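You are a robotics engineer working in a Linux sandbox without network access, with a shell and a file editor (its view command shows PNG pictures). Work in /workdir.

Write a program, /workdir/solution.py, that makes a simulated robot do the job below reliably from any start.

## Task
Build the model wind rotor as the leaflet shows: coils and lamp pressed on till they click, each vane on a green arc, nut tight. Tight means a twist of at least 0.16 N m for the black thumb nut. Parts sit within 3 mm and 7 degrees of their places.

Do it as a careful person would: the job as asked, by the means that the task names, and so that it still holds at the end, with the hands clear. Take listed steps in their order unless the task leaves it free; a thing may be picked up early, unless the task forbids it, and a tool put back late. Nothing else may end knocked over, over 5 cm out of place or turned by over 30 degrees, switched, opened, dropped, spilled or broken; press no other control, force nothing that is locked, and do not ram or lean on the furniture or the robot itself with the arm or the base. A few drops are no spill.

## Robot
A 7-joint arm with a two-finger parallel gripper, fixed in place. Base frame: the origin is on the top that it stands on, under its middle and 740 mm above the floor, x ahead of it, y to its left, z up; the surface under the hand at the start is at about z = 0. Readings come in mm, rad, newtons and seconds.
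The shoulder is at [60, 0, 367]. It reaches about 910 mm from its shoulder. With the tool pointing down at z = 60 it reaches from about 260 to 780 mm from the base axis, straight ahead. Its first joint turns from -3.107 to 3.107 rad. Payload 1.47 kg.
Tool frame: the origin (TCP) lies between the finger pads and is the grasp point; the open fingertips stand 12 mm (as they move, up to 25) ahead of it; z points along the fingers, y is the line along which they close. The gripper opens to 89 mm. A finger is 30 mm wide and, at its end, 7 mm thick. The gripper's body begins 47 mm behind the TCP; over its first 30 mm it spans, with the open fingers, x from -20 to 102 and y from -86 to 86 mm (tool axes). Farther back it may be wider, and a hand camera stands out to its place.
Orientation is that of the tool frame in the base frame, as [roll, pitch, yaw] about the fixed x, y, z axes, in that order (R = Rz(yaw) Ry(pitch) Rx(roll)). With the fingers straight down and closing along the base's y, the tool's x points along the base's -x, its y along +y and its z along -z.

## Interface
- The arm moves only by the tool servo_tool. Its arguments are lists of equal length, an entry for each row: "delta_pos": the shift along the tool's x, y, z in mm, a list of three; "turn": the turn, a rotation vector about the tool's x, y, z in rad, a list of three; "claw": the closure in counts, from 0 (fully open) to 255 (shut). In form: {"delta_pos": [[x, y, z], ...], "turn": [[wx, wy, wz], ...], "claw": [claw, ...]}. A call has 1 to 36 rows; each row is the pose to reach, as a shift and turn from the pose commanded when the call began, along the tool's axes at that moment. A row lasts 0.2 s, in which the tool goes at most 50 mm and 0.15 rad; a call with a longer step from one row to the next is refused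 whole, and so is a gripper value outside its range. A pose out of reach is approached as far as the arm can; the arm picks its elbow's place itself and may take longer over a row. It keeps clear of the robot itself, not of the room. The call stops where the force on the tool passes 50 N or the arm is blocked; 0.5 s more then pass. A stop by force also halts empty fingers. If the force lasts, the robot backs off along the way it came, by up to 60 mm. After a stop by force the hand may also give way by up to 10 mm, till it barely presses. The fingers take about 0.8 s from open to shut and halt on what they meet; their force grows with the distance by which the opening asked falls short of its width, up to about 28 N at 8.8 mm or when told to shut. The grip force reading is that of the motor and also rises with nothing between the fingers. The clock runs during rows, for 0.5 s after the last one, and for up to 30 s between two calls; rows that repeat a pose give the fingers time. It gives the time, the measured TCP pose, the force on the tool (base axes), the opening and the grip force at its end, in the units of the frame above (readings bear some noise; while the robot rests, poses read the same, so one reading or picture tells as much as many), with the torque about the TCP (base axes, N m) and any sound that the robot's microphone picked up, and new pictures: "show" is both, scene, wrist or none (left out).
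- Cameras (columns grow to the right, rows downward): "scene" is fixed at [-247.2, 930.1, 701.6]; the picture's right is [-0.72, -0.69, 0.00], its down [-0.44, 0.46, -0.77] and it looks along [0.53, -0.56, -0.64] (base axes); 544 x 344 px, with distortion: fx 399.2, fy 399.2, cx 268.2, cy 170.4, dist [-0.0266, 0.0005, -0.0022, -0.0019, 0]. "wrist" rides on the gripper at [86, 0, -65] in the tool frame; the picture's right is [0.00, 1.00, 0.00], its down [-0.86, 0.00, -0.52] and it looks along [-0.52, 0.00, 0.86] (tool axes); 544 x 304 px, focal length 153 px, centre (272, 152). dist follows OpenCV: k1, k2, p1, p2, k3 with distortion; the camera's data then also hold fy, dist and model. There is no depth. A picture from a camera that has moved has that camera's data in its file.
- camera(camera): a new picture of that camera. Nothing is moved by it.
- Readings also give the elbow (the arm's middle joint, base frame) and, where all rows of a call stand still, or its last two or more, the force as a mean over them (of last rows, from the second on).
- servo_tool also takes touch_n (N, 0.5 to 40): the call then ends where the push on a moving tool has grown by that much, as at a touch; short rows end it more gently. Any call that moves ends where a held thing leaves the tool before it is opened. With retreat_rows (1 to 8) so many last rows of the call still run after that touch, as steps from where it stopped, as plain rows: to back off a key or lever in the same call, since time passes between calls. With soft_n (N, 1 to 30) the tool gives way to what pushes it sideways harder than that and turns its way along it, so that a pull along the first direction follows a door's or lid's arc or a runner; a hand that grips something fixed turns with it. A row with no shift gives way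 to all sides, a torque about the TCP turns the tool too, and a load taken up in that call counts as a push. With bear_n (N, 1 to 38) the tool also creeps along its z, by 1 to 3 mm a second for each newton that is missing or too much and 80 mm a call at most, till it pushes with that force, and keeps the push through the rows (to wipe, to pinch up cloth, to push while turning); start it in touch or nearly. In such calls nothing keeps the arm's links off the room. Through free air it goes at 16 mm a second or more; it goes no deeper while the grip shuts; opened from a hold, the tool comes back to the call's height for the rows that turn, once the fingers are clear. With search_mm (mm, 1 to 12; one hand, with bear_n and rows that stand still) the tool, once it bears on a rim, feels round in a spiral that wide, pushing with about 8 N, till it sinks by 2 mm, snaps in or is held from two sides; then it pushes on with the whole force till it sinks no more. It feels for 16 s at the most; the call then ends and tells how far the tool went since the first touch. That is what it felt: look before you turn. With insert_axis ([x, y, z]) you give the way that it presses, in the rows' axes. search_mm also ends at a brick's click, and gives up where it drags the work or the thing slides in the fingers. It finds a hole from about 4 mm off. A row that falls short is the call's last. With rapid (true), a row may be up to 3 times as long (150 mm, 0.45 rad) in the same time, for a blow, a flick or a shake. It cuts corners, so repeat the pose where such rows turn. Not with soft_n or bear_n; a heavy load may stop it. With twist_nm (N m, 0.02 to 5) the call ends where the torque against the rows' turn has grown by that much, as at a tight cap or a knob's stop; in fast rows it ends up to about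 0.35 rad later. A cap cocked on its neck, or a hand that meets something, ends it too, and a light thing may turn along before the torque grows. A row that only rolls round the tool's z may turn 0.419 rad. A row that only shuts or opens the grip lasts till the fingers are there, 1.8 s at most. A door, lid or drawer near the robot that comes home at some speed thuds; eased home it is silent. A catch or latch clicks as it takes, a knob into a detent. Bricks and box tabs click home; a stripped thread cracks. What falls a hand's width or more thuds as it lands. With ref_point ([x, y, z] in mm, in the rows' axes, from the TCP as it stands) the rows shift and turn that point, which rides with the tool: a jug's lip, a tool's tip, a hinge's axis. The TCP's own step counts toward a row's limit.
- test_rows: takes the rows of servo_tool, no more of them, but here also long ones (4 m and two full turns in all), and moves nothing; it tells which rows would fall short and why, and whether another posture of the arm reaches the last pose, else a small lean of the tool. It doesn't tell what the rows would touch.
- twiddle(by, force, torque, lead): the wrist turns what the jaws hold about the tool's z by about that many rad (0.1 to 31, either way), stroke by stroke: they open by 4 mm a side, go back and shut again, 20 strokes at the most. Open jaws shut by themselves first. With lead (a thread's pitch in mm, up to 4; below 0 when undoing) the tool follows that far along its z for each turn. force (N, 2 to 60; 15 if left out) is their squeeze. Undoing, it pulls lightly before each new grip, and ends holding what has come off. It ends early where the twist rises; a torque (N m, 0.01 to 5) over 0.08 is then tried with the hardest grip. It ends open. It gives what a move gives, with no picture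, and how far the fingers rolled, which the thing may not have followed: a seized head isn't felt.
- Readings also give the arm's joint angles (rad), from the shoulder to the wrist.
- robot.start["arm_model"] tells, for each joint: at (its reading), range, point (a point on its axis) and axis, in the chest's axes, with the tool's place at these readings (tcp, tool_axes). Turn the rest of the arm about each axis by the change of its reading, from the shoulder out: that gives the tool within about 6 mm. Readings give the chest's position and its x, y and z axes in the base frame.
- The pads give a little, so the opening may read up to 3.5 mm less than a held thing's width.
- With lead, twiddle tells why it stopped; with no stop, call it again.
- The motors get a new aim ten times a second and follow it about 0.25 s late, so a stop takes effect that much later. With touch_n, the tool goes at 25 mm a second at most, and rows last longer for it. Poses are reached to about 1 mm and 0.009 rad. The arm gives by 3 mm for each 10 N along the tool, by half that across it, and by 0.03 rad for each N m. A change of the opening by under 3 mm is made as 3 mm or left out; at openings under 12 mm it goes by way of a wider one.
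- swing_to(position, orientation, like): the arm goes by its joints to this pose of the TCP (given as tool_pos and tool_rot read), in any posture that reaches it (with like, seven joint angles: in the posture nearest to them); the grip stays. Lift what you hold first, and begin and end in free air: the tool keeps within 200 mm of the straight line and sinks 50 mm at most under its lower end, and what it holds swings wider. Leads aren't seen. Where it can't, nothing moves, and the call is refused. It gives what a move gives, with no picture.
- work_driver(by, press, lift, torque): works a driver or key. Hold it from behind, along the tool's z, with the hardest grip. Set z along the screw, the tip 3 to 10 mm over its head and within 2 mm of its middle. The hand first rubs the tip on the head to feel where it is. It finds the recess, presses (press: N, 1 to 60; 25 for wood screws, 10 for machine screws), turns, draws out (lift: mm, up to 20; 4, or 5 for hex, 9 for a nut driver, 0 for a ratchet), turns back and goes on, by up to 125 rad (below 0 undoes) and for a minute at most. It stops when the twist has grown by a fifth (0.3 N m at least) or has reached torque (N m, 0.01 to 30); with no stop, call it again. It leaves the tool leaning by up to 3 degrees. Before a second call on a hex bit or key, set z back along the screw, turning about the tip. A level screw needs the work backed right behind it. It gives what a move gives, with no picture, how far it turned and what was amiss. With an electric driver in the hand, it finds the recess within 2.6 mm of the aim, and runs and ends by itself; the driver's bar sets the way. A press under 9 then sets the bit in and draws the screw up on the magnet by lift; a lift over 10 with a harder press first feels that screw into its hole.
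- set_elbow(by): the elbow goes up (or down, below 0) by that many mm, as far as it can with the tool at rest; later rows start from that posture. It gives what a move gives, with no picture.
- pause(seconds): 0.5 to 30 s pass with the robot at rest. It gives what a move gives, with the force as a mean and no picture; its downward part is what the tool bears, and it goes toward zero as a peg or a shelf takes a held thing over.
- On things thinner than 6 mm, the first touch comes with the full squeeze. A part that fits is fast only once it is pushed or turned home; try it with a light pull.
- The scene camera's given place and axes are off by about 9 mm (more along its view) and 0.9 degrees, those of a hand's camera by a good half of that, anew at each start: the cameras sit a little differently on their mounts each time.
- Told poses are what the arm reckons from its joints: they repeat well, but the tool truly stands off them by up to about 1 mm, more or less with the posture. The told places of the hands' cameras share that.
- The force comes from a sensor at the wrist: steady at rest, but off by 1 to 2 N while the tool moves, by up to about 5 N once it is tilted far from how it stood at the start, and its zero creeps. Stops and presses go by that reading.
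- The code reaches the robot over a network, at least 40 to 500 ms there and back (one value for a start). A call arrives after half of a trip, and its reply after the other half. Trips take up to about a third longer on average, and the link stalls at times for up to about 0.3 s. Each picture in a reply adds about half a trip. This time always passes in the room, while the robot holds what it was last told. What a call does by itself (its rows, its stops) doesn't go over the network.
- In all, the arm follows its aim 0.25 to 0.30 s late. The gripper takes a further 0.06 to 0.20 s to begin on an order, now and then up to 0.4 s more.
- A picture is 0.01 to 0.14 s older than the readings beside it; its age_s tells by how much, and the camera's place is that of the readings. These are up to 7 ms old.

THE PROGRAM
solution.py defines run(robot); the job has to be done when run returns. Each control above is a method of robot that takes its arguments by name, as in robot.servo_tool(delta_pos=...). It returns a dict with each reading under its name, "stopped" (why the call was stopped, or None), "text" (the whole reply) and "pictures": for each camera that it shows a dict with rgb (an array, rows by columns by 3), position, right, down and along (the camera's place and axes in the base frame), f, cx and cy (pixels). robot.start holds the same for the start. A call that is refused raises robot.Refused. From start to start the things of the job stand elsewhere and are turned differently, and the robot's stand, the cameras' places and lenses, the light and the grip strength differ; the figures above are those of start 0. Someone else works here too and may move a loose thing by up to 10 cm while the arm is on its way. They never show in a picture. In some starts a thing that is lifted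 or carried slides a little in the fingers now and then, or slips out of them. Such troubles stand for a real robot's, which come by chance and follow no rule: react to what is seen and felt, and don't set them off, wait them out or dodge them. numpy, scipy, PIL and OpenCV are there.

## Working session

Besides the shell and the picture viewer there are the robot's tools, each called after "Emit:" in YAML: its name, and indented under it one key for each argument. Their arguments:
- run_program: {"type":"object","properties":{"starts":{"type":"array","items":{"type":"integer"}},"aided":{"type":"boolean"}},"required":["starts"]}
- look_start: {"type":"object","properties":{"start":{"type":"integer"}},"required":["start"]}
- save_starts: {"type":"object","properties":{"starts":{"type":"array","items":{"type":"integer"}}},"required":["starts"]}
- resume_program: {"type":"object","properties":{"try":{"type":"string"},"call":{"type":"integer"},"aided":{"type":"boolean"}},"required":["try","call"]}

Start 0 reads:
time: 0.0
tool_pos: [203.8, 408.6, 327.5]
tool_rot: [3.14, 0.0, -3.142]
ft_force: [0.0, 0.0, 0.0]
torque: [0.0, 0.0, 0.0]
opening: 88.9
gripper_force: 0.1
joint angles: [1.119, -0.119, 0.108, 2.169, 0.016, 1.089, -1.922]
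elbow: [62.2, 17.9, 664.2]
chest position: [0.0, -0.0, 367.0]
chest axes: [[1.0, 0.0004, 0.0], [-0.0004, 1.0, 0.0], [0.0, 0.0, 1.0]]
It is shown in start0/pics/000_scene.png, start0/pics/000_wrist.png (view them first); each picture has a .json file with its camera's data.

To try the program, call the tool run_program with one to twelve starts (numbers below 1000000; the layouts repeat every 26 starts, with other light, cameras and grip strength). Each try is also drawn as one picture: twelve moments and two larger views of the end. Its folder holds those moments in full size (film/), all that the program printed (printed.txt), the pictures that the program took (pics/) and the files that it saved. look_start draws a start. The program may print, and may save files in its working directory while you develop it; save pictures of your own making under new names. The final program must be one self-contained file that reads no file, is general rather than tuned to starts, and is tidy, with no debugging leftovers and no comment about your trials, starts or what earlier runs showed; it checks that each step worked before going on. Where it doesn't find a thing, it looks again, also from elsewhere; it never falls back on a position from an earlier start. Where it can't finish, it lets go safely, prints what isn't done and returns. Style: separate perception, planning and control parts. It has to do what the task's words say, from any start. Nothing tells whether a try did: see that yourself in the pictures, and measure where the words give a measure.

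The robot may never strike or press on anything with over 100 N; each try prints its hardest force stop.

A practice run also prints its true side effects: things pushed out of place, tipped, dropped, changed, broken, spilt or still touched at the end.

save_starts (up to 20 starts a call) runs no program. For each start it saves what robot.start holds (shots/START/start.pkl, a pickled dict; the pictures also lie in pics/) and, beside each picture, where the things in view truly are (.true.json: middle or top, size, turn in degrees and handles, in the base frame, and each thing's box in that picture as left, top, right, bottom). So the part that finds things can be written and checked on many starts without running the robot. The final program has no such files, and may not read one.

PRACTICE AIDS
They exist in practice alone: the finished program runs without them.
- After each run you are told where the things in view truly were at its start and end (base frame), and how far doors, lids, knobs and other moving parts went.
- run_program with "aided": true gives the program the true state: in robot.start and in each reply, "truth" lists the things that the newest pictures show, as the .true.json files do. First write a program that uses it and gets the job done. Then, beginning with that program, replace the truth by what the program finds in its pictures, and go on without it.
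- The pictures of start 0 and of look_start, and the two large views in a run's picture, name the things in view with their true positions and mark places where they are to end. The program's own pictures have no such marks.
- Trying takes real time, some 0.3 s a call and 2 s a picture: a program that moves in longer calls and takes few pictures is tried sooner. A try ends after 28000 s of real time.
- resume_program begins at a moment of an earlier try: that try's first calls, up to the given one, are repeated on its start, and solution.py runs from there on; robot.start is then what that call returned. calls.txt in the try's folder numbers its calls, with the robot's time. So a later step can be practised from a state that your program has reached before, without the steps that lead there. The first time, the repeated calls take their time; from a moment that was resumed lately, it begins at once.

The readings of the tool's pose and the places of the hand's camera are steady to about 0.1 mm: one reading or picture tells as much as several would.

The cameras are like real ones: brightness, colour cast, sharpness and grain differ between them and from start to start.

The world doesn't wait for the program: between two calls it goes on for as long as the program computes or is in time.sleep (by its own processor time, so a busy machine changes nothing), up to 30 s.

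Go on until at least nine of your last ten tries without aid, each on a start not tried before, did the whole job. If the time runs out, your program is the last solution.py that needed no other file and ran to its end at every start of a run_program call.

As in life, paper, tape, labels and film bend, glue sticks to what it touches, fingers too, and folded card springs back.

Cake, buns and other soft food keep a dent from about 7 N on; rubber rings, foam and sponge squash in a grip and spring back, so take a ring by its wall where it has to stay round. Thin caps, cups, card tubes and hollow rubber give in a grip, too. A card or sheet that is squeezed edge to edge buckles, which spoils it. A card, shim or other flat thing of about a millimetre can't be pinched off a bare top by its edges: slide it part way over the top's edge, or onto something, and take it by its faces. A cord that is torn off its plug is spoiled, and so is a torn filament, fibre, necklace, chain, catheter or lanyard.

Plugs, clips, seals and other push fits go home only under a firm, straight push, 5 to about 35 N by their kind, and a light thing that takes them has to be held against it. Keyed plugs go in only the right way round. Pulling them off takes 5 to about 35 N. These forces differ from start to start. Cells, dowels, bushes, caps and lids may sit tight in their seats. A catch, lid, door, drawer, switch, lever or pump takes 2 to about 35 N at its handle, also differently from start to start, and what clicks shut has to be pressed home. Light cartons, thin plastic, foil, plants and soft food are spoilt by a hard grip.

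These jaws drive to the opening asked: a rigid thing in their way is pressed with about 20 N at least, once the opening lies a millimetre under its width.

```bash
cd /workdir; ls -laR . | head -50; cat start0/pics/*.json; nproc; free -g; python3 -c "import cv2, scipy, numpy; print(cv2.__version__, scipy.__version__, numpy.__version__)"; pip list 2>/dev/null
```

```text
.:
total 16
drwxr-xr-x  4 agent agent 4096 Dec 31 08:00 .
drwxr-xr-x 22 root  root  4096 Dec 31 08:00 ..
drwxr-xr-x  2 agent agent 4096 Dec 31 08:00 pics
drwxr-xr-x  3 agent agent 4096 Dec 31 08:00 start0

./pics:
total 8
drwxr-xr-x 2 agent agent 4096 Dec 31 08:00 .
drwxr-xr-x 4 agent agent 4096 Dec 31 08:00 ..

./start0:
total 12
drwxr-xr-x 3 agent agent 4096 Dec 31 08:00 .
drwxr-xr-x 4 agent agent 4096 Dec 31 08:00 ..
drwxr-xr-x 2 agent agent 4096 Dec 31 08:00 pics

./start0/pics:
total 504
drwxr-xr-x 2 agent agent   4096 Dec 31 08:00 .
drwxr-xr-x 3 agent agent   4096 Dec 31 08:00 ..
-rw-r--r-- 1 agent agent    273 Jan  1  1970 000_scene.json
-rw-r--r-- 1 agent agent 262080 Jan  1  1970 000_scene.png
-rw-r--r-- 1 agent agent    192 Jan  1  1970 000_wrist.json
-rw-r--r-- 1 agent agent 236245 Jan  1  1970 000_wrist.png
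{"position": [-247.2, 930.1, 701.6], "right": [-0.7238, -0.69, 0.0], "down": [-0.4423, 0.464, -0.7675], "along": [0.5296, -0.5555, -0.641], "f": 399.2, "cx": 268.2, "cy": 170.4, "fy": 399.2, "dist": [-0.0266, 0.0005, -0.0022, -0.0019, 0], "model": "radial", "age_s": 0.072}{"position": [117.8, 408.7, 392.4], "right": [-0.0001, 1.0, 0.001], "down": [0.8563, -0.0004, 0.5164], "along": [0.5164, 0.0009, -0.8563], "f": 153.4, "cx": 272.0, "cy": 152.0, "age_s": 0.096}2
               total        used        free      shared  buff/cache   available
Mem:               3           0           3           0           0           3
Swap:              0           0           0
4.12.0 1.16.1 2.3.5
```

View /workdir/start0/pics/000_scene.png

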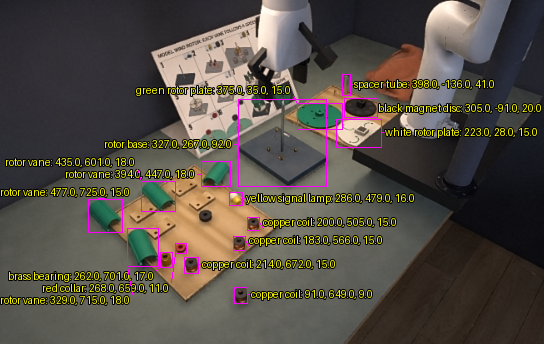

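View /workdir/start0/pics/000_wrist.png

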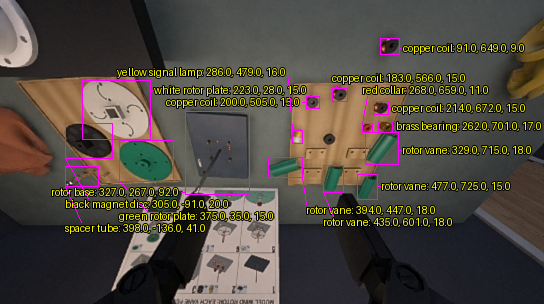

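Emit:
save_starts:
  starts: [0,1,2,3,4,5,6,7,8,9,10,11,12]

```text
shots/0: start.pkl, pics/000_scene.true.json, pics/000_wrist.true.json
shots/1: start.pkl, pics/000_scene.true.json, pics/000_wrist.true.json
shots/2: start.pkl, pics/000_scene.true.json, pics/000_wrist.true.json
shots/3: start.pkl, pics/000_scene.true.json, pics/000_wrist.true.json
shots/4: start.pkl, pics/000_scene.true.json, pics/000_wrist.true.json
shots/5: start.pkl, pics/000_scene.true.json, pics/000_wrist.true.json
shots/6: start.pkl, pics/000_scene.true.json, pics/000_wrist.true.json
shots/7: start.pkl, pics/000_scene.true.json, pics/000_wrist.true.json
shots/8: start.pkl, pics/000_scene.true.json, pics/000_wrist.true.json
shots/9: start.pkl, pics/000_scene.true.json, pics/000_wrist.true.json
shots/10: start.pkl, pics/000_scene.true.json, pics/000_wrist.true.json
shots/11: start.pkl, pics/000_scene.true.json, pics/000_wrist.true.json
shots/12: start.pkl, pics/000_scene.true.json, pics/000_wrist.true.json
```

```bash
cd /workdir; ls -R shots | head -30; cat shots/0/pics/*.true.json
```

```text
shots:
0
1
10
11
12
2
3
4
5
6
7
8
9

shots/0:
pics
start.pkl

shots/0/pics:
000_scene.json
000_scene.png
000_scene.true.json
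000_wrist.json
000_wrist.png
000_wrist.true.json

shots/1:
pics
start.pkl
{"time_s": 0.0, "things": [{"name": "rotor base", "centre": [327.0, 267.0, 92.0], "size": [200.0, 150.0, 185.0], "yaw": -4.0, "tilt": 0, "foot_top_z": [0.0, 185.0], "box": [238, 99, 326, 186]}, {"name": "brass bearing", "centre": [262.0, 701.0, 17.0], "size": [22.0, 22.0, 21.0], "yaw": 134.0, "tilt": 0, "foot_top_z": [6.0, 27.0], "box": [160, 252, 172, 267]}, {"name": "black magnet disc", "centre": [305.0, -91.0, 20.0], "size": [104.0, 104.0, 28.0], "yaw": -87.0, "tilt": 0, "foot_top_z": [6.0, 34.0], "box": [344, 98, 377, 117]}, {"name": "white rotor plate", "centre": [223.0, 28.0, 15.0], "size": [144.0, 144.0, 18.0], "yaw": -87.0, "tilt": 0, "foot_top_z": [6.0, 24.0], "box": [336, 119, 381, 147]}, {"name": "green rotor plate", "centre": [375.0, 35.0, 15.0], "size": [144.0, 144.0, 18.0], "yaw": -87.0, "tilt": 0, "foot_top_z": [6.0, 24.0], "box": [297, 103, 342, 129]}, {"name": "spacer tube", "centre": [398.0, -136.0, 41.0], "size": [18.0, 18.0, 71.0], "yaw": 166.0, "tilt": 0, "foot_top_z": [6.0, 77.0], "box": [342, 74, 350, 95]}, {"name": "red collar", "centre": [268.0, 659.0, 11.0], "size": [22.0, 22.0, 9.0], "yaw": 167.0, "tilt": 0, "foot_top_z": [6.0, 15.0], "box": [175, 243, 186, 253]}, {"name": "rotor vane", "centre": [329.0, 715.0, 18.0], "size": [44.0, 20.0, 97.0], "yaw": 74.0, "tilt": 90, "foot_top_z": [5.0, 30.0], "box": [127, 228, 158, 266]}, {"name": "rotor vane", "centre": [394.0, 447.0, 18.0], "size": [44.0, 20.0, 97.0], "yaw": 27.0, "tilt": 99, "foot_top_z": [-1.0, 37.0], "box": [201, 161, 230, 186]}, {"name": "rotor vane", "centre": [477.0, 725.0, 15.0], "size": [44.0, 20.0, 97.0], "yaw": -91.0, "tilt": 90, "foot_top_z": [-1.0, 31.0], "box": [88, 199, 122, 232]}, {"name": "rotor vane",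 "centre": [435.0, 601.0, 18.0], "size": [44.0, 20.0, 97.0], "yaw": -94.0, "tilt": 93, "foot_top_z": [6.0, 31.0], "box": [141, 181, 175, 211]}, {"name": "copper coil", "centre": [91.0, 649.0, 9.0], "size": [26.0, 26.0, 18.0], "yaw": 85.0, "tilt": 0, "foot_top_z": [0.0, 18.0], "box": [234, 287, 247, 303]}, {"name": "copper coil", "centre": [214.0, 672.0, 15.0], "size": [26.0, 26.0, 18.0], "yaw": 37.0, "tilt": 0, "foot_top_z": [6.0, 24.0], "box": [184, 257, 198, 273]}, {"name": "copper coil", "centre": [183.0, 566.0, 15.0], "size": [26.0, 26.0, 18.0], "yaw": 12.0, "tilt": 0, "foot_top_z": [6.0, 24.0], "box": [233, 236, 245, 250]}, {"name": "copper coil", "centre": [200.0, 505.0, 15.0], "size": [26.0, 26.0, 18.0], "yaw": 90.0, "tilt": 0, "foot_top_z": [6.0, 24.0], "box": [247, 217, 259, 230]}, {"name": "yellow signal lamp", "centre": [286.0, 479.0, 16.0], "size": [22.0, 22.0, 33.0], "yaw": 86.0, "tilt": 94, "foot_top_z": [1.0, 31.0], "box": [229, 192, 242, 205]}]}{"time_s": 0.0, "things": [{"name": "rotor base", "centre": [327.0, 267.0, 92.0], "size": [200.0, 150.0, 185.0], "yaw": -4.0, "tilt": 0, "foot_top_z": [0.0, 185.0], "box": [185, 111, 249, 194]}, {"name": "brass bearing", "centre": [262.0, 701.0, 17.0], "size": [22.0, 22.0, 21.0], "yaw": 134.0, "tilt": 0, "foot_top_z": [6.0, 27.0], "box": [378, 121, 392, 132]}, {"name": "black magnet disc", "centre": [305.0, -91.0, 20.0], "size": [104.0, 104.0, 28.0], "yaw": -87.0, "tilt": 0, "foot_top_z": [6.0, 34.0], "box": [65, 123, 112, 158]}, {"name": "white rotor plate", "centre": [223.0, 28.0, 15.0], "size": [144.0, 144.0, 18.0], "yaw": -87.0, "tilt": 0, "foot_top_z": [6.0, 24.0], "box": [82, 80, 150, 139]}, {"name": "green rotor plate", "centre": [375.0, 35.0, 15.0], "size": [144.0, 144.0, 18.0], "yaw": -87.0, "tilt": 0, "foot_top_z":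 [6.0, 24.0], "box": [119, 140, 173, 181]}, {"name": "spacer tube", "centre": [398.0, -136.0, 41.0], "size": [18.0, 18.0, 71.0], "yaw": 166.0, "tilt": 0, "foot_top_z": [6.0, 77.0], "box": [65, 166, 98, 186]}, {"name": "red collar", "centre": [268.0, 659.0, 11.0], "size": [22.0, 22.0, 9.0], "yaw": 167.0, "tilt": 0, "foot_top_z": [6.0, 15.0], "box": [362, 123, 372, 132]}, {"name": "rotor vane", "centre": [329.0, 715.0, 18.0], "size": [44.0, 20.0, 97.0], "yaw": 74.0, "tilt": 90, "foot_top_z": [5.0, 30.0], "box": [365, 132, 398, 164]}, {"name": "rotor vane", "centre": [394.0, 447.0, 18.0], "size": [44.0, 20.0, 97.0], "yaw": 27.0, "tilt": 99, "foot_top_z": [-1.0, 37.0], "box": [268, 157, 302, 177]}, {"name": "rotor vane", "centre": [477.0, 725.0, 15.0], "size": [44.0, 20.0, 97.0], "yaw": -91.0, "tilt": 90, "foot_top_z": [-1.0, 31.0], "box": [357, 174, 377, 199]}, {"name": "rotor vane", "centre": [435.0, 601.0, 18.0], "size": [44.0, 20.0, 97.0], "yaw": -94.0, "tilt": 93, "foot_top_z": [6.0, 31.0], "box": [323, 165, 343, 192]}, {"name": "copper coil", "centre": [91.0, 649.0, 9.0], "size": [26.0, 26.0, 18.0], "yaw": 85.0, "tilt": 0, "foot_top_z": [0.0, 18.0], "box": [380, 38, 399, 54]}, {"name": "copper coil", "centre": [214.0, 672.0, 15.0], "size": [26.0, 26.0, 18.0], "yaw": 37.0, "tilt": 0, "foot_top_z": [6.0, 24.0], "box": [373, 101, 388, 114]}, {"name": "copper coil", "centre": [183.0, 566.0, 15.0], "size": [26.0, 26.0, 18.0], "yaw": 12.0, "tilt": 0, "foot_top_z": [6.0, 24.0], "box": [332, 88, 347, 101]}, {"name": "copper coil", "centre": [200.0, 505.0, 15.0], "size": [26.0, 26.0, 18.0], "yaw": 90.0, "tilt": 0, "foot_top_z": [6.0, 24.0], "box": [306, 96, 319, 108]}, {"name": "yellow signal lamp", "centre": [286.0, 479.0, 16.0], "size": [22.0, 22.0, 33.0], "yaw": 86.0, "tilt":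 94, "foot_top_z": [1.0, 31.0], "box": [292, 130, 302, 143]}]}
```

Emit:
save_starts:
  starts: [13,14,15,16,17,18,19,20,21,22,23,24,25]

```text
shots/13: start.pkl, pics/000_scene.true.json, pics/000_wrist.true.json
shots/14: start.pkl, pics/000_scene.true.json, pics/000_wrist.true.json
shots/15: start.pkl, pics/000_scene.true.json, pics/000_wrist.true.json
shots/16: start.pkl, pics/000_scene.true.json, pics/000_wrist.true.json
shots/17: start.pkl, pics/000_scene.true.json, pics/000_wrist.true.json
shots/18: start.pkl, pics/000_scene.true.json, pics/000_wrist.true.json
shots/19: start.pkl, pics/000_scene.true.json, pics/000_wrist.true.json
shots/20: start.pkl, pics/000_scene.true.json, pics/000_wrist.true.json
shots/21: start.pkl, pics/000_scene.true.json, pics/000_wrist.true.json
shots/22: start.pkl, pics/000_scene.true.json, pics/000_wrist.true.json
shots/23: start.pkl, pics/000_scene.true.json, pics/000_wrist.true.json
shots/24: start.pkl, pics/000_scene.true.json, pics/000_wrist.true.json
shots/25: start.pkl, pics/000_scene.true.json, pics/000_wrist.true.json
```

```bash
cd /workdir; python3 -c "
import pickle
d=pickle.load(open('shots/0/start.pkl','rb'))
for k,v in d.items():
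    if k=='pictures':
        for c,p in v.items(): print(c,{a:(b.shape if a=='rgb' else b) for a,b in p.items()})
    else: print(k,repr(v))
"
mkdir -p v; python3 -c "
import cv2,numpy as np
a=cv2.imread('shots/0/pics/000_scene.png');b=cv2.imread('shots/0/pics/000_wrist.png')
cv2.imwrite('v/a.png',cv2.resize(np.vstack([a,b]),None,fx=2.4,fy=2.4,interpolation=cv2.INTER_CUBIC))
"
```

```text
stopped None
text 'time: 0.0\ntool_pos: [203.8, 408.6, 327.5]\ntool_rot: [3.14, 0.0, -3.142]\nft_force: [0.0, 0.0, 0.0]\ntorque: [0.0, 0.0, 0.0]\nopening: 88.9\ngripper_force: 0.1\njoint angles: [1.119, -0.119, 0.108, 2.169, 0.016, 1.089, -1.922]\nelbow: [62.2, 17.9, 664.2]\nchest position: [0.0, -0.0, 367.0]\nchest axes: [[1.0, 0.0004, 0.0], [-0.0004, 1.0, 0.0], [0.0, 0.0, 1.0]]'
time 0.0
tool_pos [203.8, 408.6, 327.5]
tool_rot [3.14, 0.0, -3.142]
ft_force [0.0, 0.0, 0.0]
torque [0.0, 0.0, 0.0]
opening 88.9
gripper_force 0.1
joint angles [1.119, -0.119, 0.108, 2.169, 0.016, 1.089, -1.922]
elbow [62.2, 17.9, 664.2]
chest position [0.0, -0.0, 367.0]
chest axes [[1.0, 0.0004, 0.0], [-0.0004, 1.0, 0.0], [0.0, 0.0, 1.0]]
scene {'position': array([-247.2,  930.1,  701.6]), 'right': array([-0.7238, -0.69  ,  0.    ]), 'down': array([-0.4423,  0.464 , -0.7675]), 'along': array([ 0.5296, -0.5555, -0.641 ]), 'f': 399.2, 'cx': 268.2, 'cy': 170.4, 'fy': 399.2, 'dist': array([-0.0266,  0.0005, -0.0022, -0.0019,  0.    ]), 'model': 'radial', 'age_s': 0.072, 'rgb': (344, 544, 3)}
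wrist {'position': array([117.8, 408.7, 392.4]), 'right': array([-1.e-04,  1.e+00,  1.e-03]), 'down': array([ 8.563e-01, -4.000e-04,  5.164e-01]), 'along': array([ 0.5164,  0.0009, -0.8563]), 'f': 153.4, 'cx': 272.0, 'cy': 152.0, 'age_s': 0.096, 'rgb': (304, 544, 3)}
arm_model {'at': [1.11876, -0.11833, 0.10821, 2.16997, 0.01536, 1.08856, -1.92231], 'range': [[-3.05433, 3.05433], [-2.02458, 2.05949], [-3.05433, 3.05433], [-0.05236, 3.15905], [-3.05433, 3.05433], [-1.65806, 3.10669], [-3.05433, 3.05433]], 'point': [[60.0, 0.0, 0.0], [60.0, 0.0, 0.0], [44.9, -31.1, 291.0], [62.4, 18.0, 297.1], [178.2, 337.1, 207.2], [178.2, 337.1, 207.2], [204.3, 408.6, 110.2]], 'axis': [[0.0, 0.0, 1.0], [-0.8996, 0.4368, 0.0], [-0.0515, -0.1061, 0.993], [-0.9412, 0.3377, -0.0127], [0.3049, 0.8322, -0.4632], [-0.9388, 0.3444, 0.0008], [-0.0006, 0.0009, -1.0]], 'slides': [False, False, False, False, False, False, False], 'tcp': [204.2, 408.7, -39.5], 'tool_axes': [[-1.0, 0.0001, 0.0006], [0.0001, 1.0, 0.0009], [-0.0006, 0.0009, -1.0]]}
```

View /workdir/v/a.png

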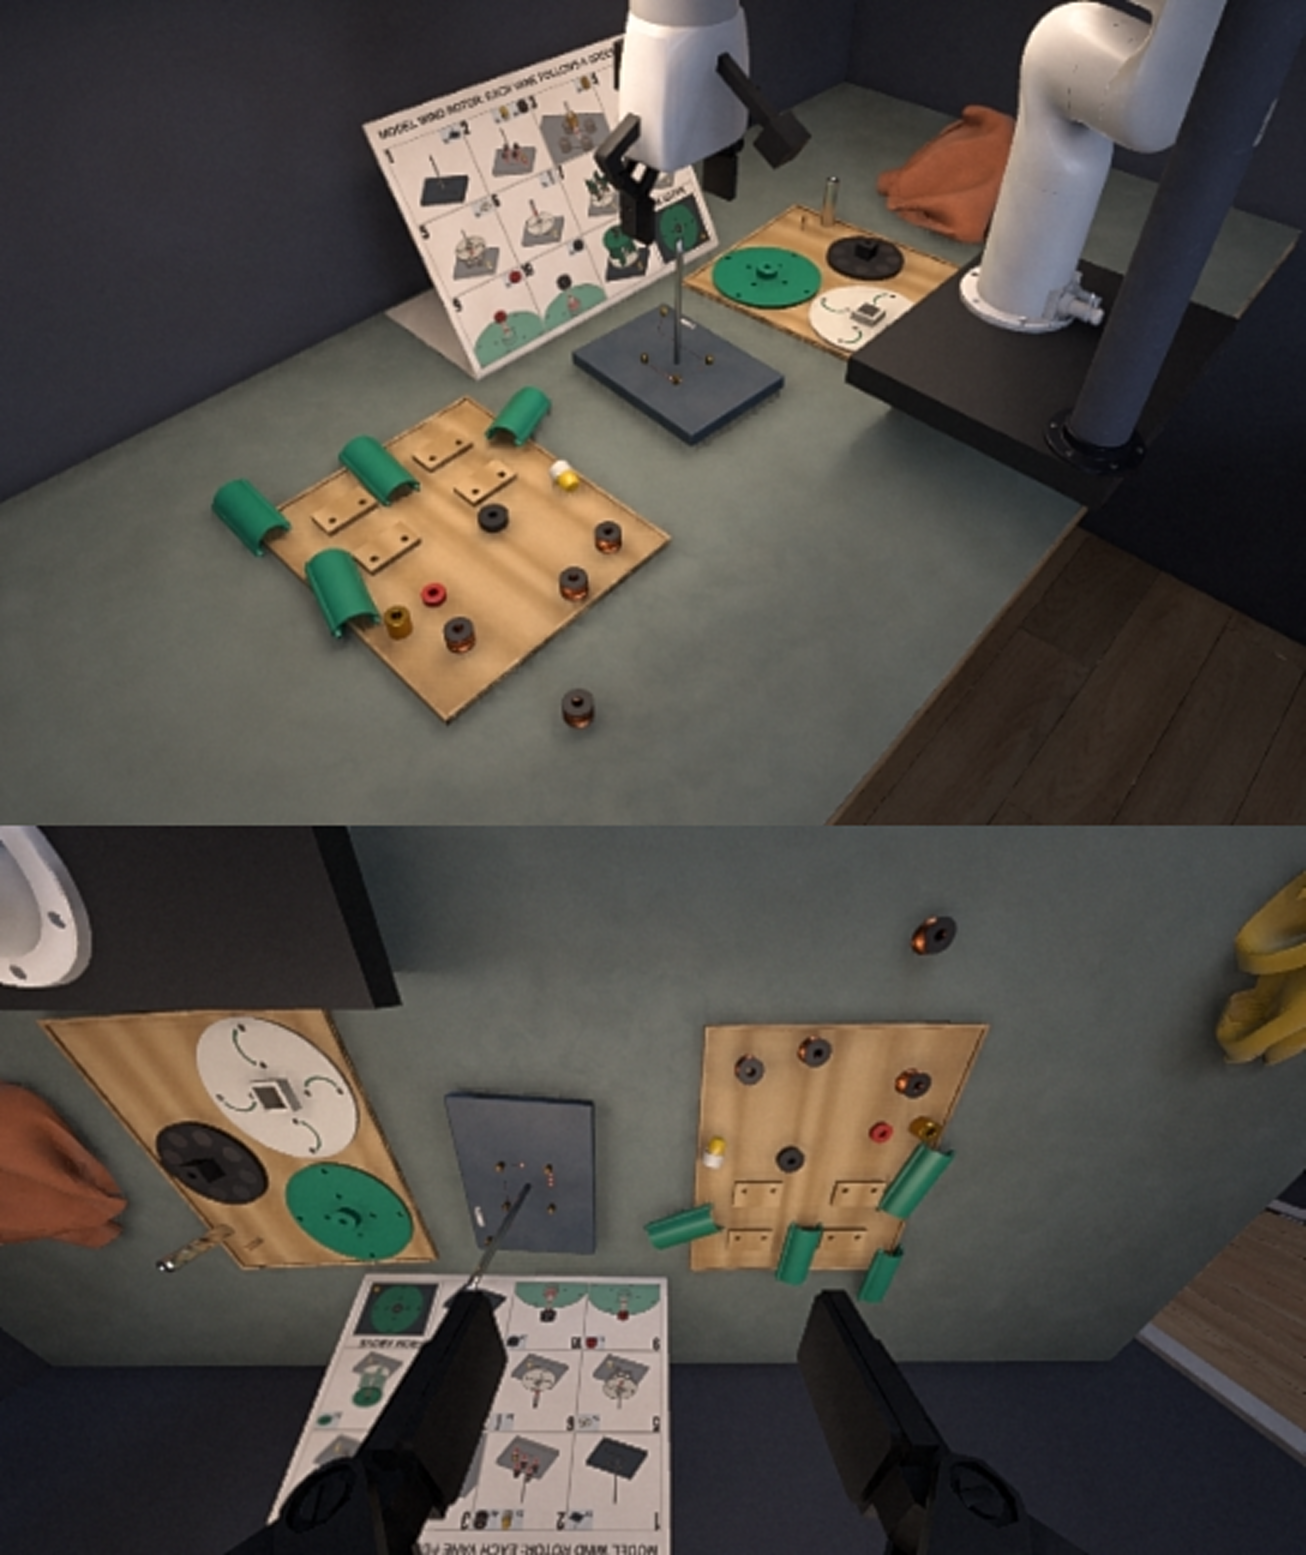

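```bash
cd /workdir; python3 -c "
import json,pickle
for s in range(26):
    d=pickle.load(open(f'shots/{s}/start.pkl','rb'))
    T={}
    for c in ('scene','wrist'):
        for t in json.load(open(f'shots/{s}/pics/000_{c}.true.json'))['things']:
            T[(t['name'],tuple(t['centre']))]=t
    print('==',s,d['tool_pos'],d['tool_rot'],d['pictures']['scene']['position'],d['pictures']['wrist']['f'])
    print('  '+'; '.join('%s %d,%d,%d y%d%s'%(t['name'].split()[-1] if 'plate' not in t['name'] else t['name'].split()[0],*t['centre'],t['yaw'],' TILT%d'%t['tilt'] if t['tilt'] else '') for t in T.values()))
"
python3 -c "
import cv2,numpy as np
for k,rng in enumerate((range(0,9),range(9,18),range(17,26))):
    ims=[cv2.imread(f'shots/{s}/pics/000_scene.png') for s in rng]
    cv2.imwrite(f'v/m{k}.png',np.vstack([np.hstack(ims[i:i+3]) for i in (0,3,6)]))
"
```

```text
== 0 [203.8, 408.6, 327.5] [3.14, 0.0, -3.142] [-247.2  930.1  701.6] 153.4
  base 327,267,92 y-4; bearing 262,701,17 y134; disc 305,-91,20 y-87; white 223,28,15 y-87; green 375,35,15 y-87; tube 398,-136,41 y166; collar 268,659,11 y167; vane 329,715,18 y74 TILT90; vane 394,447,18 y27 TILT99; vane 477,725,15 y-91 TILT90; vane 435,601,18 y-94 TILT93; coil 91,649,9 y85; coil 214,672,15 y37; coil 183,566,15 y12; coil 200,505,15 y90; lamp 286,479,16 y86 TILT94
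== 1 [227.2, 293.6, 255.5] [3.141, 0.0, -3.14] [-118.8  818.1 1204.2] 153.4
  base 309,13,92 y60; bearing 265,435,17 y-90; disc 301,-348,20 y-92; white 230,-222,15 y-92; green 382,-228,15 y-92; tube 430,-333,41 y69; collar 265,375,11 y-90; vane 312,499,17 y165 TILT99; vane 418,342,16 y-61 TILT90; vane 395,490,15 y-64 TILT90; vane 272,221,13 y-90 TILT90; coil 39,363,9 y118; coil 207,417,15 y-103; coil 178,247,15 y129; coil 81,288,9 y-145; lamp 381,199,10 y78 TILT94
== 2 [444.0, -13.4, 332.3] [-3.14, -0.002, -3.138] [-11.1 769.3 709.3] 153.4
  base 358,15,92 y-92; bearing 265,385,17 y-90; disc 279,-339,20 y-102; white 230,-204,15 y-102; green 379,-234,15 y-102; tube 397,-385,41 y75; collar 269,332,11 y-96; vane 517,339,11 y-64 TILT90; vane 389,156,20 y-137 TILT89; vane 426,423,20 y49 TILT90; vane 270,290,16 y55 TILT90; coil 180,407,15 y-77; coil 103,352,9 y-44; coil 179,207,15 y95; coil 79,292,9 y-56; lamp 405,294,16 y66 TILT94
== 3 [458.0, 274.3, 332.3] [-3.142, 0.002, -3.138] [ -1.9 705.4 856.1] 153.4
  base 350,31,92 y-85; bearing 265,435,17 y-90; disc 312,-366,20 y-88; white 232,-246,15 y-88; green 384,-240,15 y-88; tube 440,-335,41 y-180; collar 281,378,11 y83; vane 472,406,13 y179 TILT90; vane 244,246,18 y64 TILT90; vane 335,478,20 y-171 TILT91; vane 349,288,24 y-79 TILT90; coil 50,407,9 y-156; coil 184,351,15 y180; coil 181,238,15 y-34; coil 31,228,9 y132; lamp 243,179,10 y17 TILT94
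== 4 [435.4, 54.8, 332.2] [-3.14, 0.002, 3.138] [252.1 660.9 813.5] 153.4
  base 272,-219,92 y-49; bearing 530,155,17 y-135; disc 1,-422,20 y-130; white 21,-279,15 y-130; green 138,-377,15 y-130; tube 45,-498,41 y-103; collar 488,113,11 y-135; vane 651,150,15 y88 TILT90; vane 421,-69,18 y105 TILT81; vane 673,77,13 y-145 TILT90; vane 580,-47,18 y-154 TILT87; coil 366,279,9 y153; coil 499,194,15 y138; coil 377,168,9 y113; coil 332,73,15 y-90; lamp 312,-2,10 y78 TILT94
== 5 [295.3, 331.9, 254.6] [3.142, 0.0, -3.139] [-169.3  553.7  917.3] 153.4
  base 299,40,92 y94; bearing 215,435,17 y-90; white 166,-216,15 y-93; green 318,-225,15 y-93; tube 378,-327,41 y-79; collar 213,375,11 y-91; vane 255,358,16 y19 TILT90; vane 386,346,18 y-93 TILT93; vane 235,486,19 y-159 TILT101; vane 406,253,19 y-53 TILT86; coil 79,371,9 y-132; coil 150,356,15 y158; coil 148,300,15 y78; coil 10,247,9 y146; lamp 258,234,16 y-20 TILT94; nut 179,103,8 y-53
== 6 [387.8, 146.9, 296.1] [3.14, 0.0, 3.14] [544.1 806.3 787.6] 153.4
  base 401,-28,92 y-18; bearing 672,297,17 y-135; disc 152,-285,20 y-129; white 172,-142,15 y-129; green 289,-239,15 y-129; collar 629,254,11 y-135; vane 717,55,13 y-33 TILT90; vane 571,214,16 y-17 TILT90; vane 835,187,19 y-114 TILT80; vane 663,168,16 y-131 TILT90; coil 480,402,9 y33; coil 517,348,9 y147; coil 477,302,9 y6; coil 494,235,15 y147; lamp 598,164,17 y-85 TILT99; nut 563,61,8 y119
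== 7 [445.7, 293.9, 351.5] [3.141, 0.0, 3.142] [ -7.3 739.1 912.2] 153.4
  base 300,86,92 y-109; bearing 265,485,17 y-90; disc 273,-286,20 y-96; white 212,-155,15 y-96; green 363,-172,15 y-96; tube 396,-353,41 y158; collar 265,425,11 y-90; vane 318,508,18 y-58 TILT90; vane 411,268,13 y85 TILT90; vane 472,533,15 y53 TILT90; vane 274,244,15 y-124 TILT90; coil 209,496,15 y144; coil 121,535,9 y148; coil 200,365,15 y90; coil 67,365,9 y-69; lamp 441,105,10 y43 TILT94
== 8 [453.5, 92.1, 299.5] [-3.14, 0.002, -3.14] [969.3  30.9 867. ] 153.4
  base 261,-327,92 y54; bearing 704,-280,17 y-145; disc -112,-297,20 y-178; white 8,-216,15 y-178; green 14,-368,15 y-178; tube -153,-424,41 y44; collar 625,-265,11 y-180; vane 742,-376,18 y98 TILT100; vane 428,-430,16 y89 TILT82; vane 714,-490,15 y76 TILT90; vane 480,-432,28 y-23 TILT87; coil 605,-69,9 y-26; coil 708,-196,15 y108; coil 530,-84,9 y-65; coil 478,-88,9 y-154; lamp 479,-249,16 y159 TILT94
== 9 [297.9, 298.3, 264.2] [3.142, 0.0, -3.142] [-267.2  738.3  757.8] 153.4
  base 346,57,92 y48; bearing 265,485,17 y-90; disc 284,-313,20 y-86; white 199,-196,15 y-86; green 351,-185,15 y-86; tube 409,-321,41 y45; collar 265,425,11 y-90; vane 463,524,15 y71 TILT90; vane 316,381,16 y-64 TILT90; vane 360,514,18 y67 TILT90; vane 344,275,18 y106 TILT90; coil 125,414,9 y73; coil 118,518,9 y-179; coil 67,305,9 y11; coil 180,372,15 y-83; lamp 238,232,10 y34 TILT94
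== 10 [437.6, 248.5, 346.9] [-3.142, 0.004, -3.14] [-230.2  817.   819.6] 153.4
  base 273,132,92 y-86; bearing 274,559,17 y-16; disc 287,-227,20 y-89; white 209,-105,15 y-89; green 361,-103,15 y-89; tube 427,-250,41 y142; collar 263,496,11 y166; vane 393,601,17 y32 TILT82; vane 422,336,18 y90 TILT89; vane 374,433,20 y-150 TILT87; vane 353,299,15 y-108 TILT90; coil 227,559,15 y-2; coil 96,476,9 y-55; coil 204,405,15 y-91; coil 62,343,9 y-55; lamp 235,266,10 y-118 TILT94
== 11 [431.0, -169.3, 345.2] [-3.141, 0.002, 3.14] [429.3 577.3 901.3] 153.4
  base 313,-180,92 y-153; bearing 530,155,17 y-135; disc 17,-417,20 y-130; white 38,-274,15 y-130; green 154,-371,15 y-130; tube 98,-488,41 y-27; collar 488,113,11 y-135; vane 597,-83,15 y150 TILT90; vane 413,7,18 y103 TILT90; vane 665,119,15 y-93 TILT90; vane 496,-149,17 y155 TILT100; coil 418,101,15 y159; coil 394,245,9 y34; coil 341,86,15 y-21; coil 319,25,9 y-157; lamp 420,-75,10 y-143 TILT97
== 12 [420.6, 329.3, 309.7] [-3.141, 0.0, -3.141] [-83.1 873.4 767.8] 153.4
  base 346,132,92 y-84; bearing 265,535,17 y-90; disc 293,-271,20 y-82; white 201,-160,15 y-82; green 351,-139,15 y-82; tube 385,-287,41 y-161; collar 265,475,11 y-90; vane 493,399,17 y71 TILT98; vane 331,298,18 y-20 TILT100; vane 467,552,15 y-170 TILT90; vane 232,183,10 y172 TILT90; coil 56,457,9 y-3; coil 110,484,9 y155; coil 177,344,15 y-88; coil 53,357,9 y69; lamp 338,430,17 y-79 TILT99
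== 13 [409.5, 342.3, 348.1] [3.141, -0.002, 3.14] [-270.5 1034.9 1100.7] 153.4
  base 306,75,92 y171; bearing 271,524,17 y-159; disc 315,-233,20 y-90; white 239,-110,15 y-90; green 391,-110,15 y-90; tube 431,-309,35 y179; collar 265,475,11 y-90; vane 475,450,15 y162 TILT90; vane 278,415,16 y-104 TILT90; vane 417,559,18 y-83 TILT91; vane 438,225,10 y12 TILT90; coil 69,451,9 y-48; coil 7,476,9 y17; coil 196,294,9 y169; coil 98,335,9 y175; lamp 438,334,16 y-163 TILT94
== 14 [453.2, 282.5, 278.1] [3.141, 0.0, -3.14] [-160.5  665.4  900.8] 153.4
  base 359,80,92 y-73; bearing 278,514,17 y168; disc 278,-277,20 y-98; white 219,-145,15 y-98; green 370,-165,15 y-98; tube 405,-308,41 y150; collar 272,439,11 y155; vane 430,527,20 y49 TILT90; vane 426,235,17 y-2 TILT97; vane 357,399,16 y-73 TILT90; vane 314,283,19 y26 TILT94; coil 88,499,9 y118; coil 111,432,9 y-42; coil 74,294,9 y-133; coil 98,348,9 y60; nut 437,388,14 y-76
== 15 [395.8, 131.3, 355.8] [3.142, 0.0, -3.14] [-382.8 1030.4 1070.9] 153.4
  base 298,208,92 y18; bearing 265,585,17 y-90; disc 297,-191,20 y-90; white 222,-68,15 y-90; green 374,-69,15 y-90; tube 402,-245,41 y-6; collar 265,525,11 y-90; vane 478,568,15 y-160 TILT90; vane 361,367,20 y-58 TILT87; vane 337,602,16 y86 TILT90; vane 386,521,20 y149 TILT90; coil 220,610,15 y41; coil 32,529,9 y148; coil 96,377,9 y175; coil 178,469,15 y131; lamp 311,381,16 y-94 TILT94
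== 16 [289.3, 339.3, 249.1] [-3.141, 0.0, -3.14] [-308.   840.4 1084.3] 153.4
  base 257,56,92 y157; bearing 215,435,17 y-90; white 147,-217,15 y-87; green 299,-208,15 y-87; tube 395,-319,35 y-35; collar 215,375,11 y-90; vane 357,470,18 y107 TILT90; vane 250,210,13 y-87 TILT90; vane 413,329,20 y-152 TILT93; vane 335,360,20 y124 TILT90; coil 20,367,9 y77; coil 129,449,15 y-20; coil 155,253,15 y152; coil 24,255,9 y-15; lamp 215,255,23 y90; nut 199,325,14 y59
== 17 [404.2, 288.5, 246.9] [3.142, 0.0, -3.139] [-69.3 896.1 693.3] 153.4
  base 374,81,92 y-89; bearing 265,485,17 y-90; disc 300,-267,20 y-80; white 204,-159,15 y-80; green 354,-133,15 y-80; tube 411,-266,41 y-80; collar 265,425,11 y-90; vane 353,514,20 y48 TILT87; vane 389,427,17 y6 TILT90; vane 397,559,15 y-47 TILT90; vane 277,327,16 y111 TILT90; coil 56,426,9 y33; coil 188,458,15 y14; coil 124,302,9 y-161; coil 68,326,9 y-124; lamp 437,219,11 y85 TILT99
== 18 [290.6, 293.6, 333.1] [-3.141, 0.0, 3.142] [-73.8 735.6 849.2] 153.4
  base 338,111,92 y27; bearing 265,485,17 y-90; disc 293,-323,20 y-88; white 213,-202,15 y-88; green 365,-197,15 y-88; tube 421,-319,41 y50; collar 265,425,11 y-90; vane 410,506,18 y97 TILT90; vane 293,365,16 y-30 TILT90; vane 316,535,19 y-41 TILT81; vane 355,262,20 y-163 TILT90; coil 68,464,9 y107; coil 197,460,15 y-60; coil 116,390,9 y-42; coil 115,332,9 y-163; lamp 381,334,16 y1 TILT94
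== 19 [349.0, -369.1, 286.6] [-3.141, 0.0, -3.141] [ 496.3  811.3 1139. ] 153.4
  base 308,-171,92 y-39; bearing 530,155,17 y-135; disc -1,-410,20 y-142; white 50,-275,15 y-142; green 143,-396,15 y-142; tube 50,-540,41 y-121; collar 488,113,11 y-135; vane 658,97,19 y74 TILT97; vane 537,-58,24 y154 TILT90; vane 691,-2,15 y105 TILT90; vane 417,9,18 y-16 TILT90; coil 484,201,15 y45; coil 373,223,9 y4; coil 383,119,15 y105; coil 303,196,9 y-8; lamp 340,-18,10 y8 TILT94
== 20 [460.9, 43.1, 320.3] [3.141, 0.0, 3.14] [-101.5  805.8  715.2] 153.4
  base 313,98,92 y87; bearing 265,485,17 y-90; disc 291,-317,20 y-79; white 194,-210,15 y-79; green 343,-182,15 y-79; tube 413,-300,41 y40; collar 265,425,11 y-90; vane 482,418,18 y142 TILT97; vane 389,407,20 y148 TILT85; vane 375,521,13 y-93 TILT90; vane 318,279,19 y37 TILT87; coil 78,523,9 y64; coil 139,464,9 y41; coil 109,299,9 y-163; coil 204,384,15 y-50; lamp 427,392,17 y-90 TILT99
== 21 [110.9, 504.9, 249.5] [3.142, 0.0, 3.141] [-401.2  876.8  439.6] 153.4
  base 329,56,92 y85; bearing 271,499,17 y-122; disc 315,-283,20 y-90; white 239,-160,15 y-90; green 391,-160,15 y-90; tube 396,-361,35 y-137; collar 265,429,11 y-91; vane 311,529,20 y10 TILT89; vane 273,311,16 y109 TILT90; vane 403,548,17 y23 TILT99; vane 366,240,17 y136 TILT83; coil 187,446,15 y104; coil 119,491,9 y172; coil 119,302,9 y76; coil 91,376,9 y-9; lamp 330,290,16 y-3 TILT94
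== 22 [264.8, 286.3, 286.5] [3.14, 0.0, -3.141] [-272.   890.1  581.4] 153.4
  base 333,110,92 y-1; bearing 281,476,17 y155; disc 269,-324,20 y-99; white 212,-191,15 y-99; green 363,-214,15 y-99; tube 381,-338,41 y11; collar 265,425,11 y-90; vane 324,560,10 y-86 TILT90; vane 377,257,13 y-89 TILT90; vane 422,383,21 y-177 TILT83; vane 323,334,23 y80 TILT99; coil 16,488,9 y17; coil 57,412,9 y-86; coil 52,322,9 y-157; coil 183,380,15 y58; lamp 301,306,16 y95 TILT94
== 23 [417.5, 333.9, 354.2] [3.14, 0.002, -3.14] [-188.1  876.7 1198.3] 153.4
  base 340,90,92 y-90; bearing 265,485,17 y-90; disc 302,-320,20 y-81; white 207,-210,15 y-81; green 357,-186,15 y-81; tube 423,-348,41 y32; collar 283,545,5 y23; vane 385,528,13 y-101 TILT90; vane 424,228,10 y-78 TILT90; vane 411,401,16 y96 TILT90; vane 332,234,10 y87 TILT90; coil 210,458,15 y-174; coil 69,458,9 y110; coil 104,292,9 y-62; coil 55,286,9 y-92; lamp 293,322,16 y107 TILT94
== 24 [450.7, 34.5, 312.2] [3.142, 0.0, 3.14] [ 579.5 1014.4  972.9] 153.4
  base 337,-115,92 y-49; bearing 566,191,17 y-135; disc 5,-397,20 y-130; white 25,-254,15 y-130; green 142,-351,15 y-130; tube 79,-481,41 y-130; collar 523,148,11 y-135; vane 708,126,18 y88 TILT98; vane 489,-26,18 y-105 TILT90; vane 646,78,24 y44 TILT90; vane 496,-120,10 y55 TILT90; coil 458,341,9 y-71; coil 380,270,9 y149; coil 405,125,15 y-174; coil 217,215,9 y-143; lamp 484,46,16 y50 TILT94
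== 25 [333.2, 404.7, 254.5] [-3.141, 0.0, -3.141] [-10.4 679.7 732.9] 153.4
  base 266,-157,92 y-93; bearing 264,314,17 y-21; disc 282,-505,20 y-89; white 204,-383,15 y-89; green 356,-381,15 y-89; tube 371,-538,41 y27; collar 265,225,11 y-90; vane 426,224,29 y90 TILT90; vane 275,98,16 y-72 TILT90; vane 387,311,19 y-41 TILT93; vane 478,192,15 y157 TILT90; coil 218,306,15 y-46; coil 140,279,9 y167; coil 187,166,15 y-51; coil 199,40,9 y3; lamp 433,196,16 y30 TILT98
```

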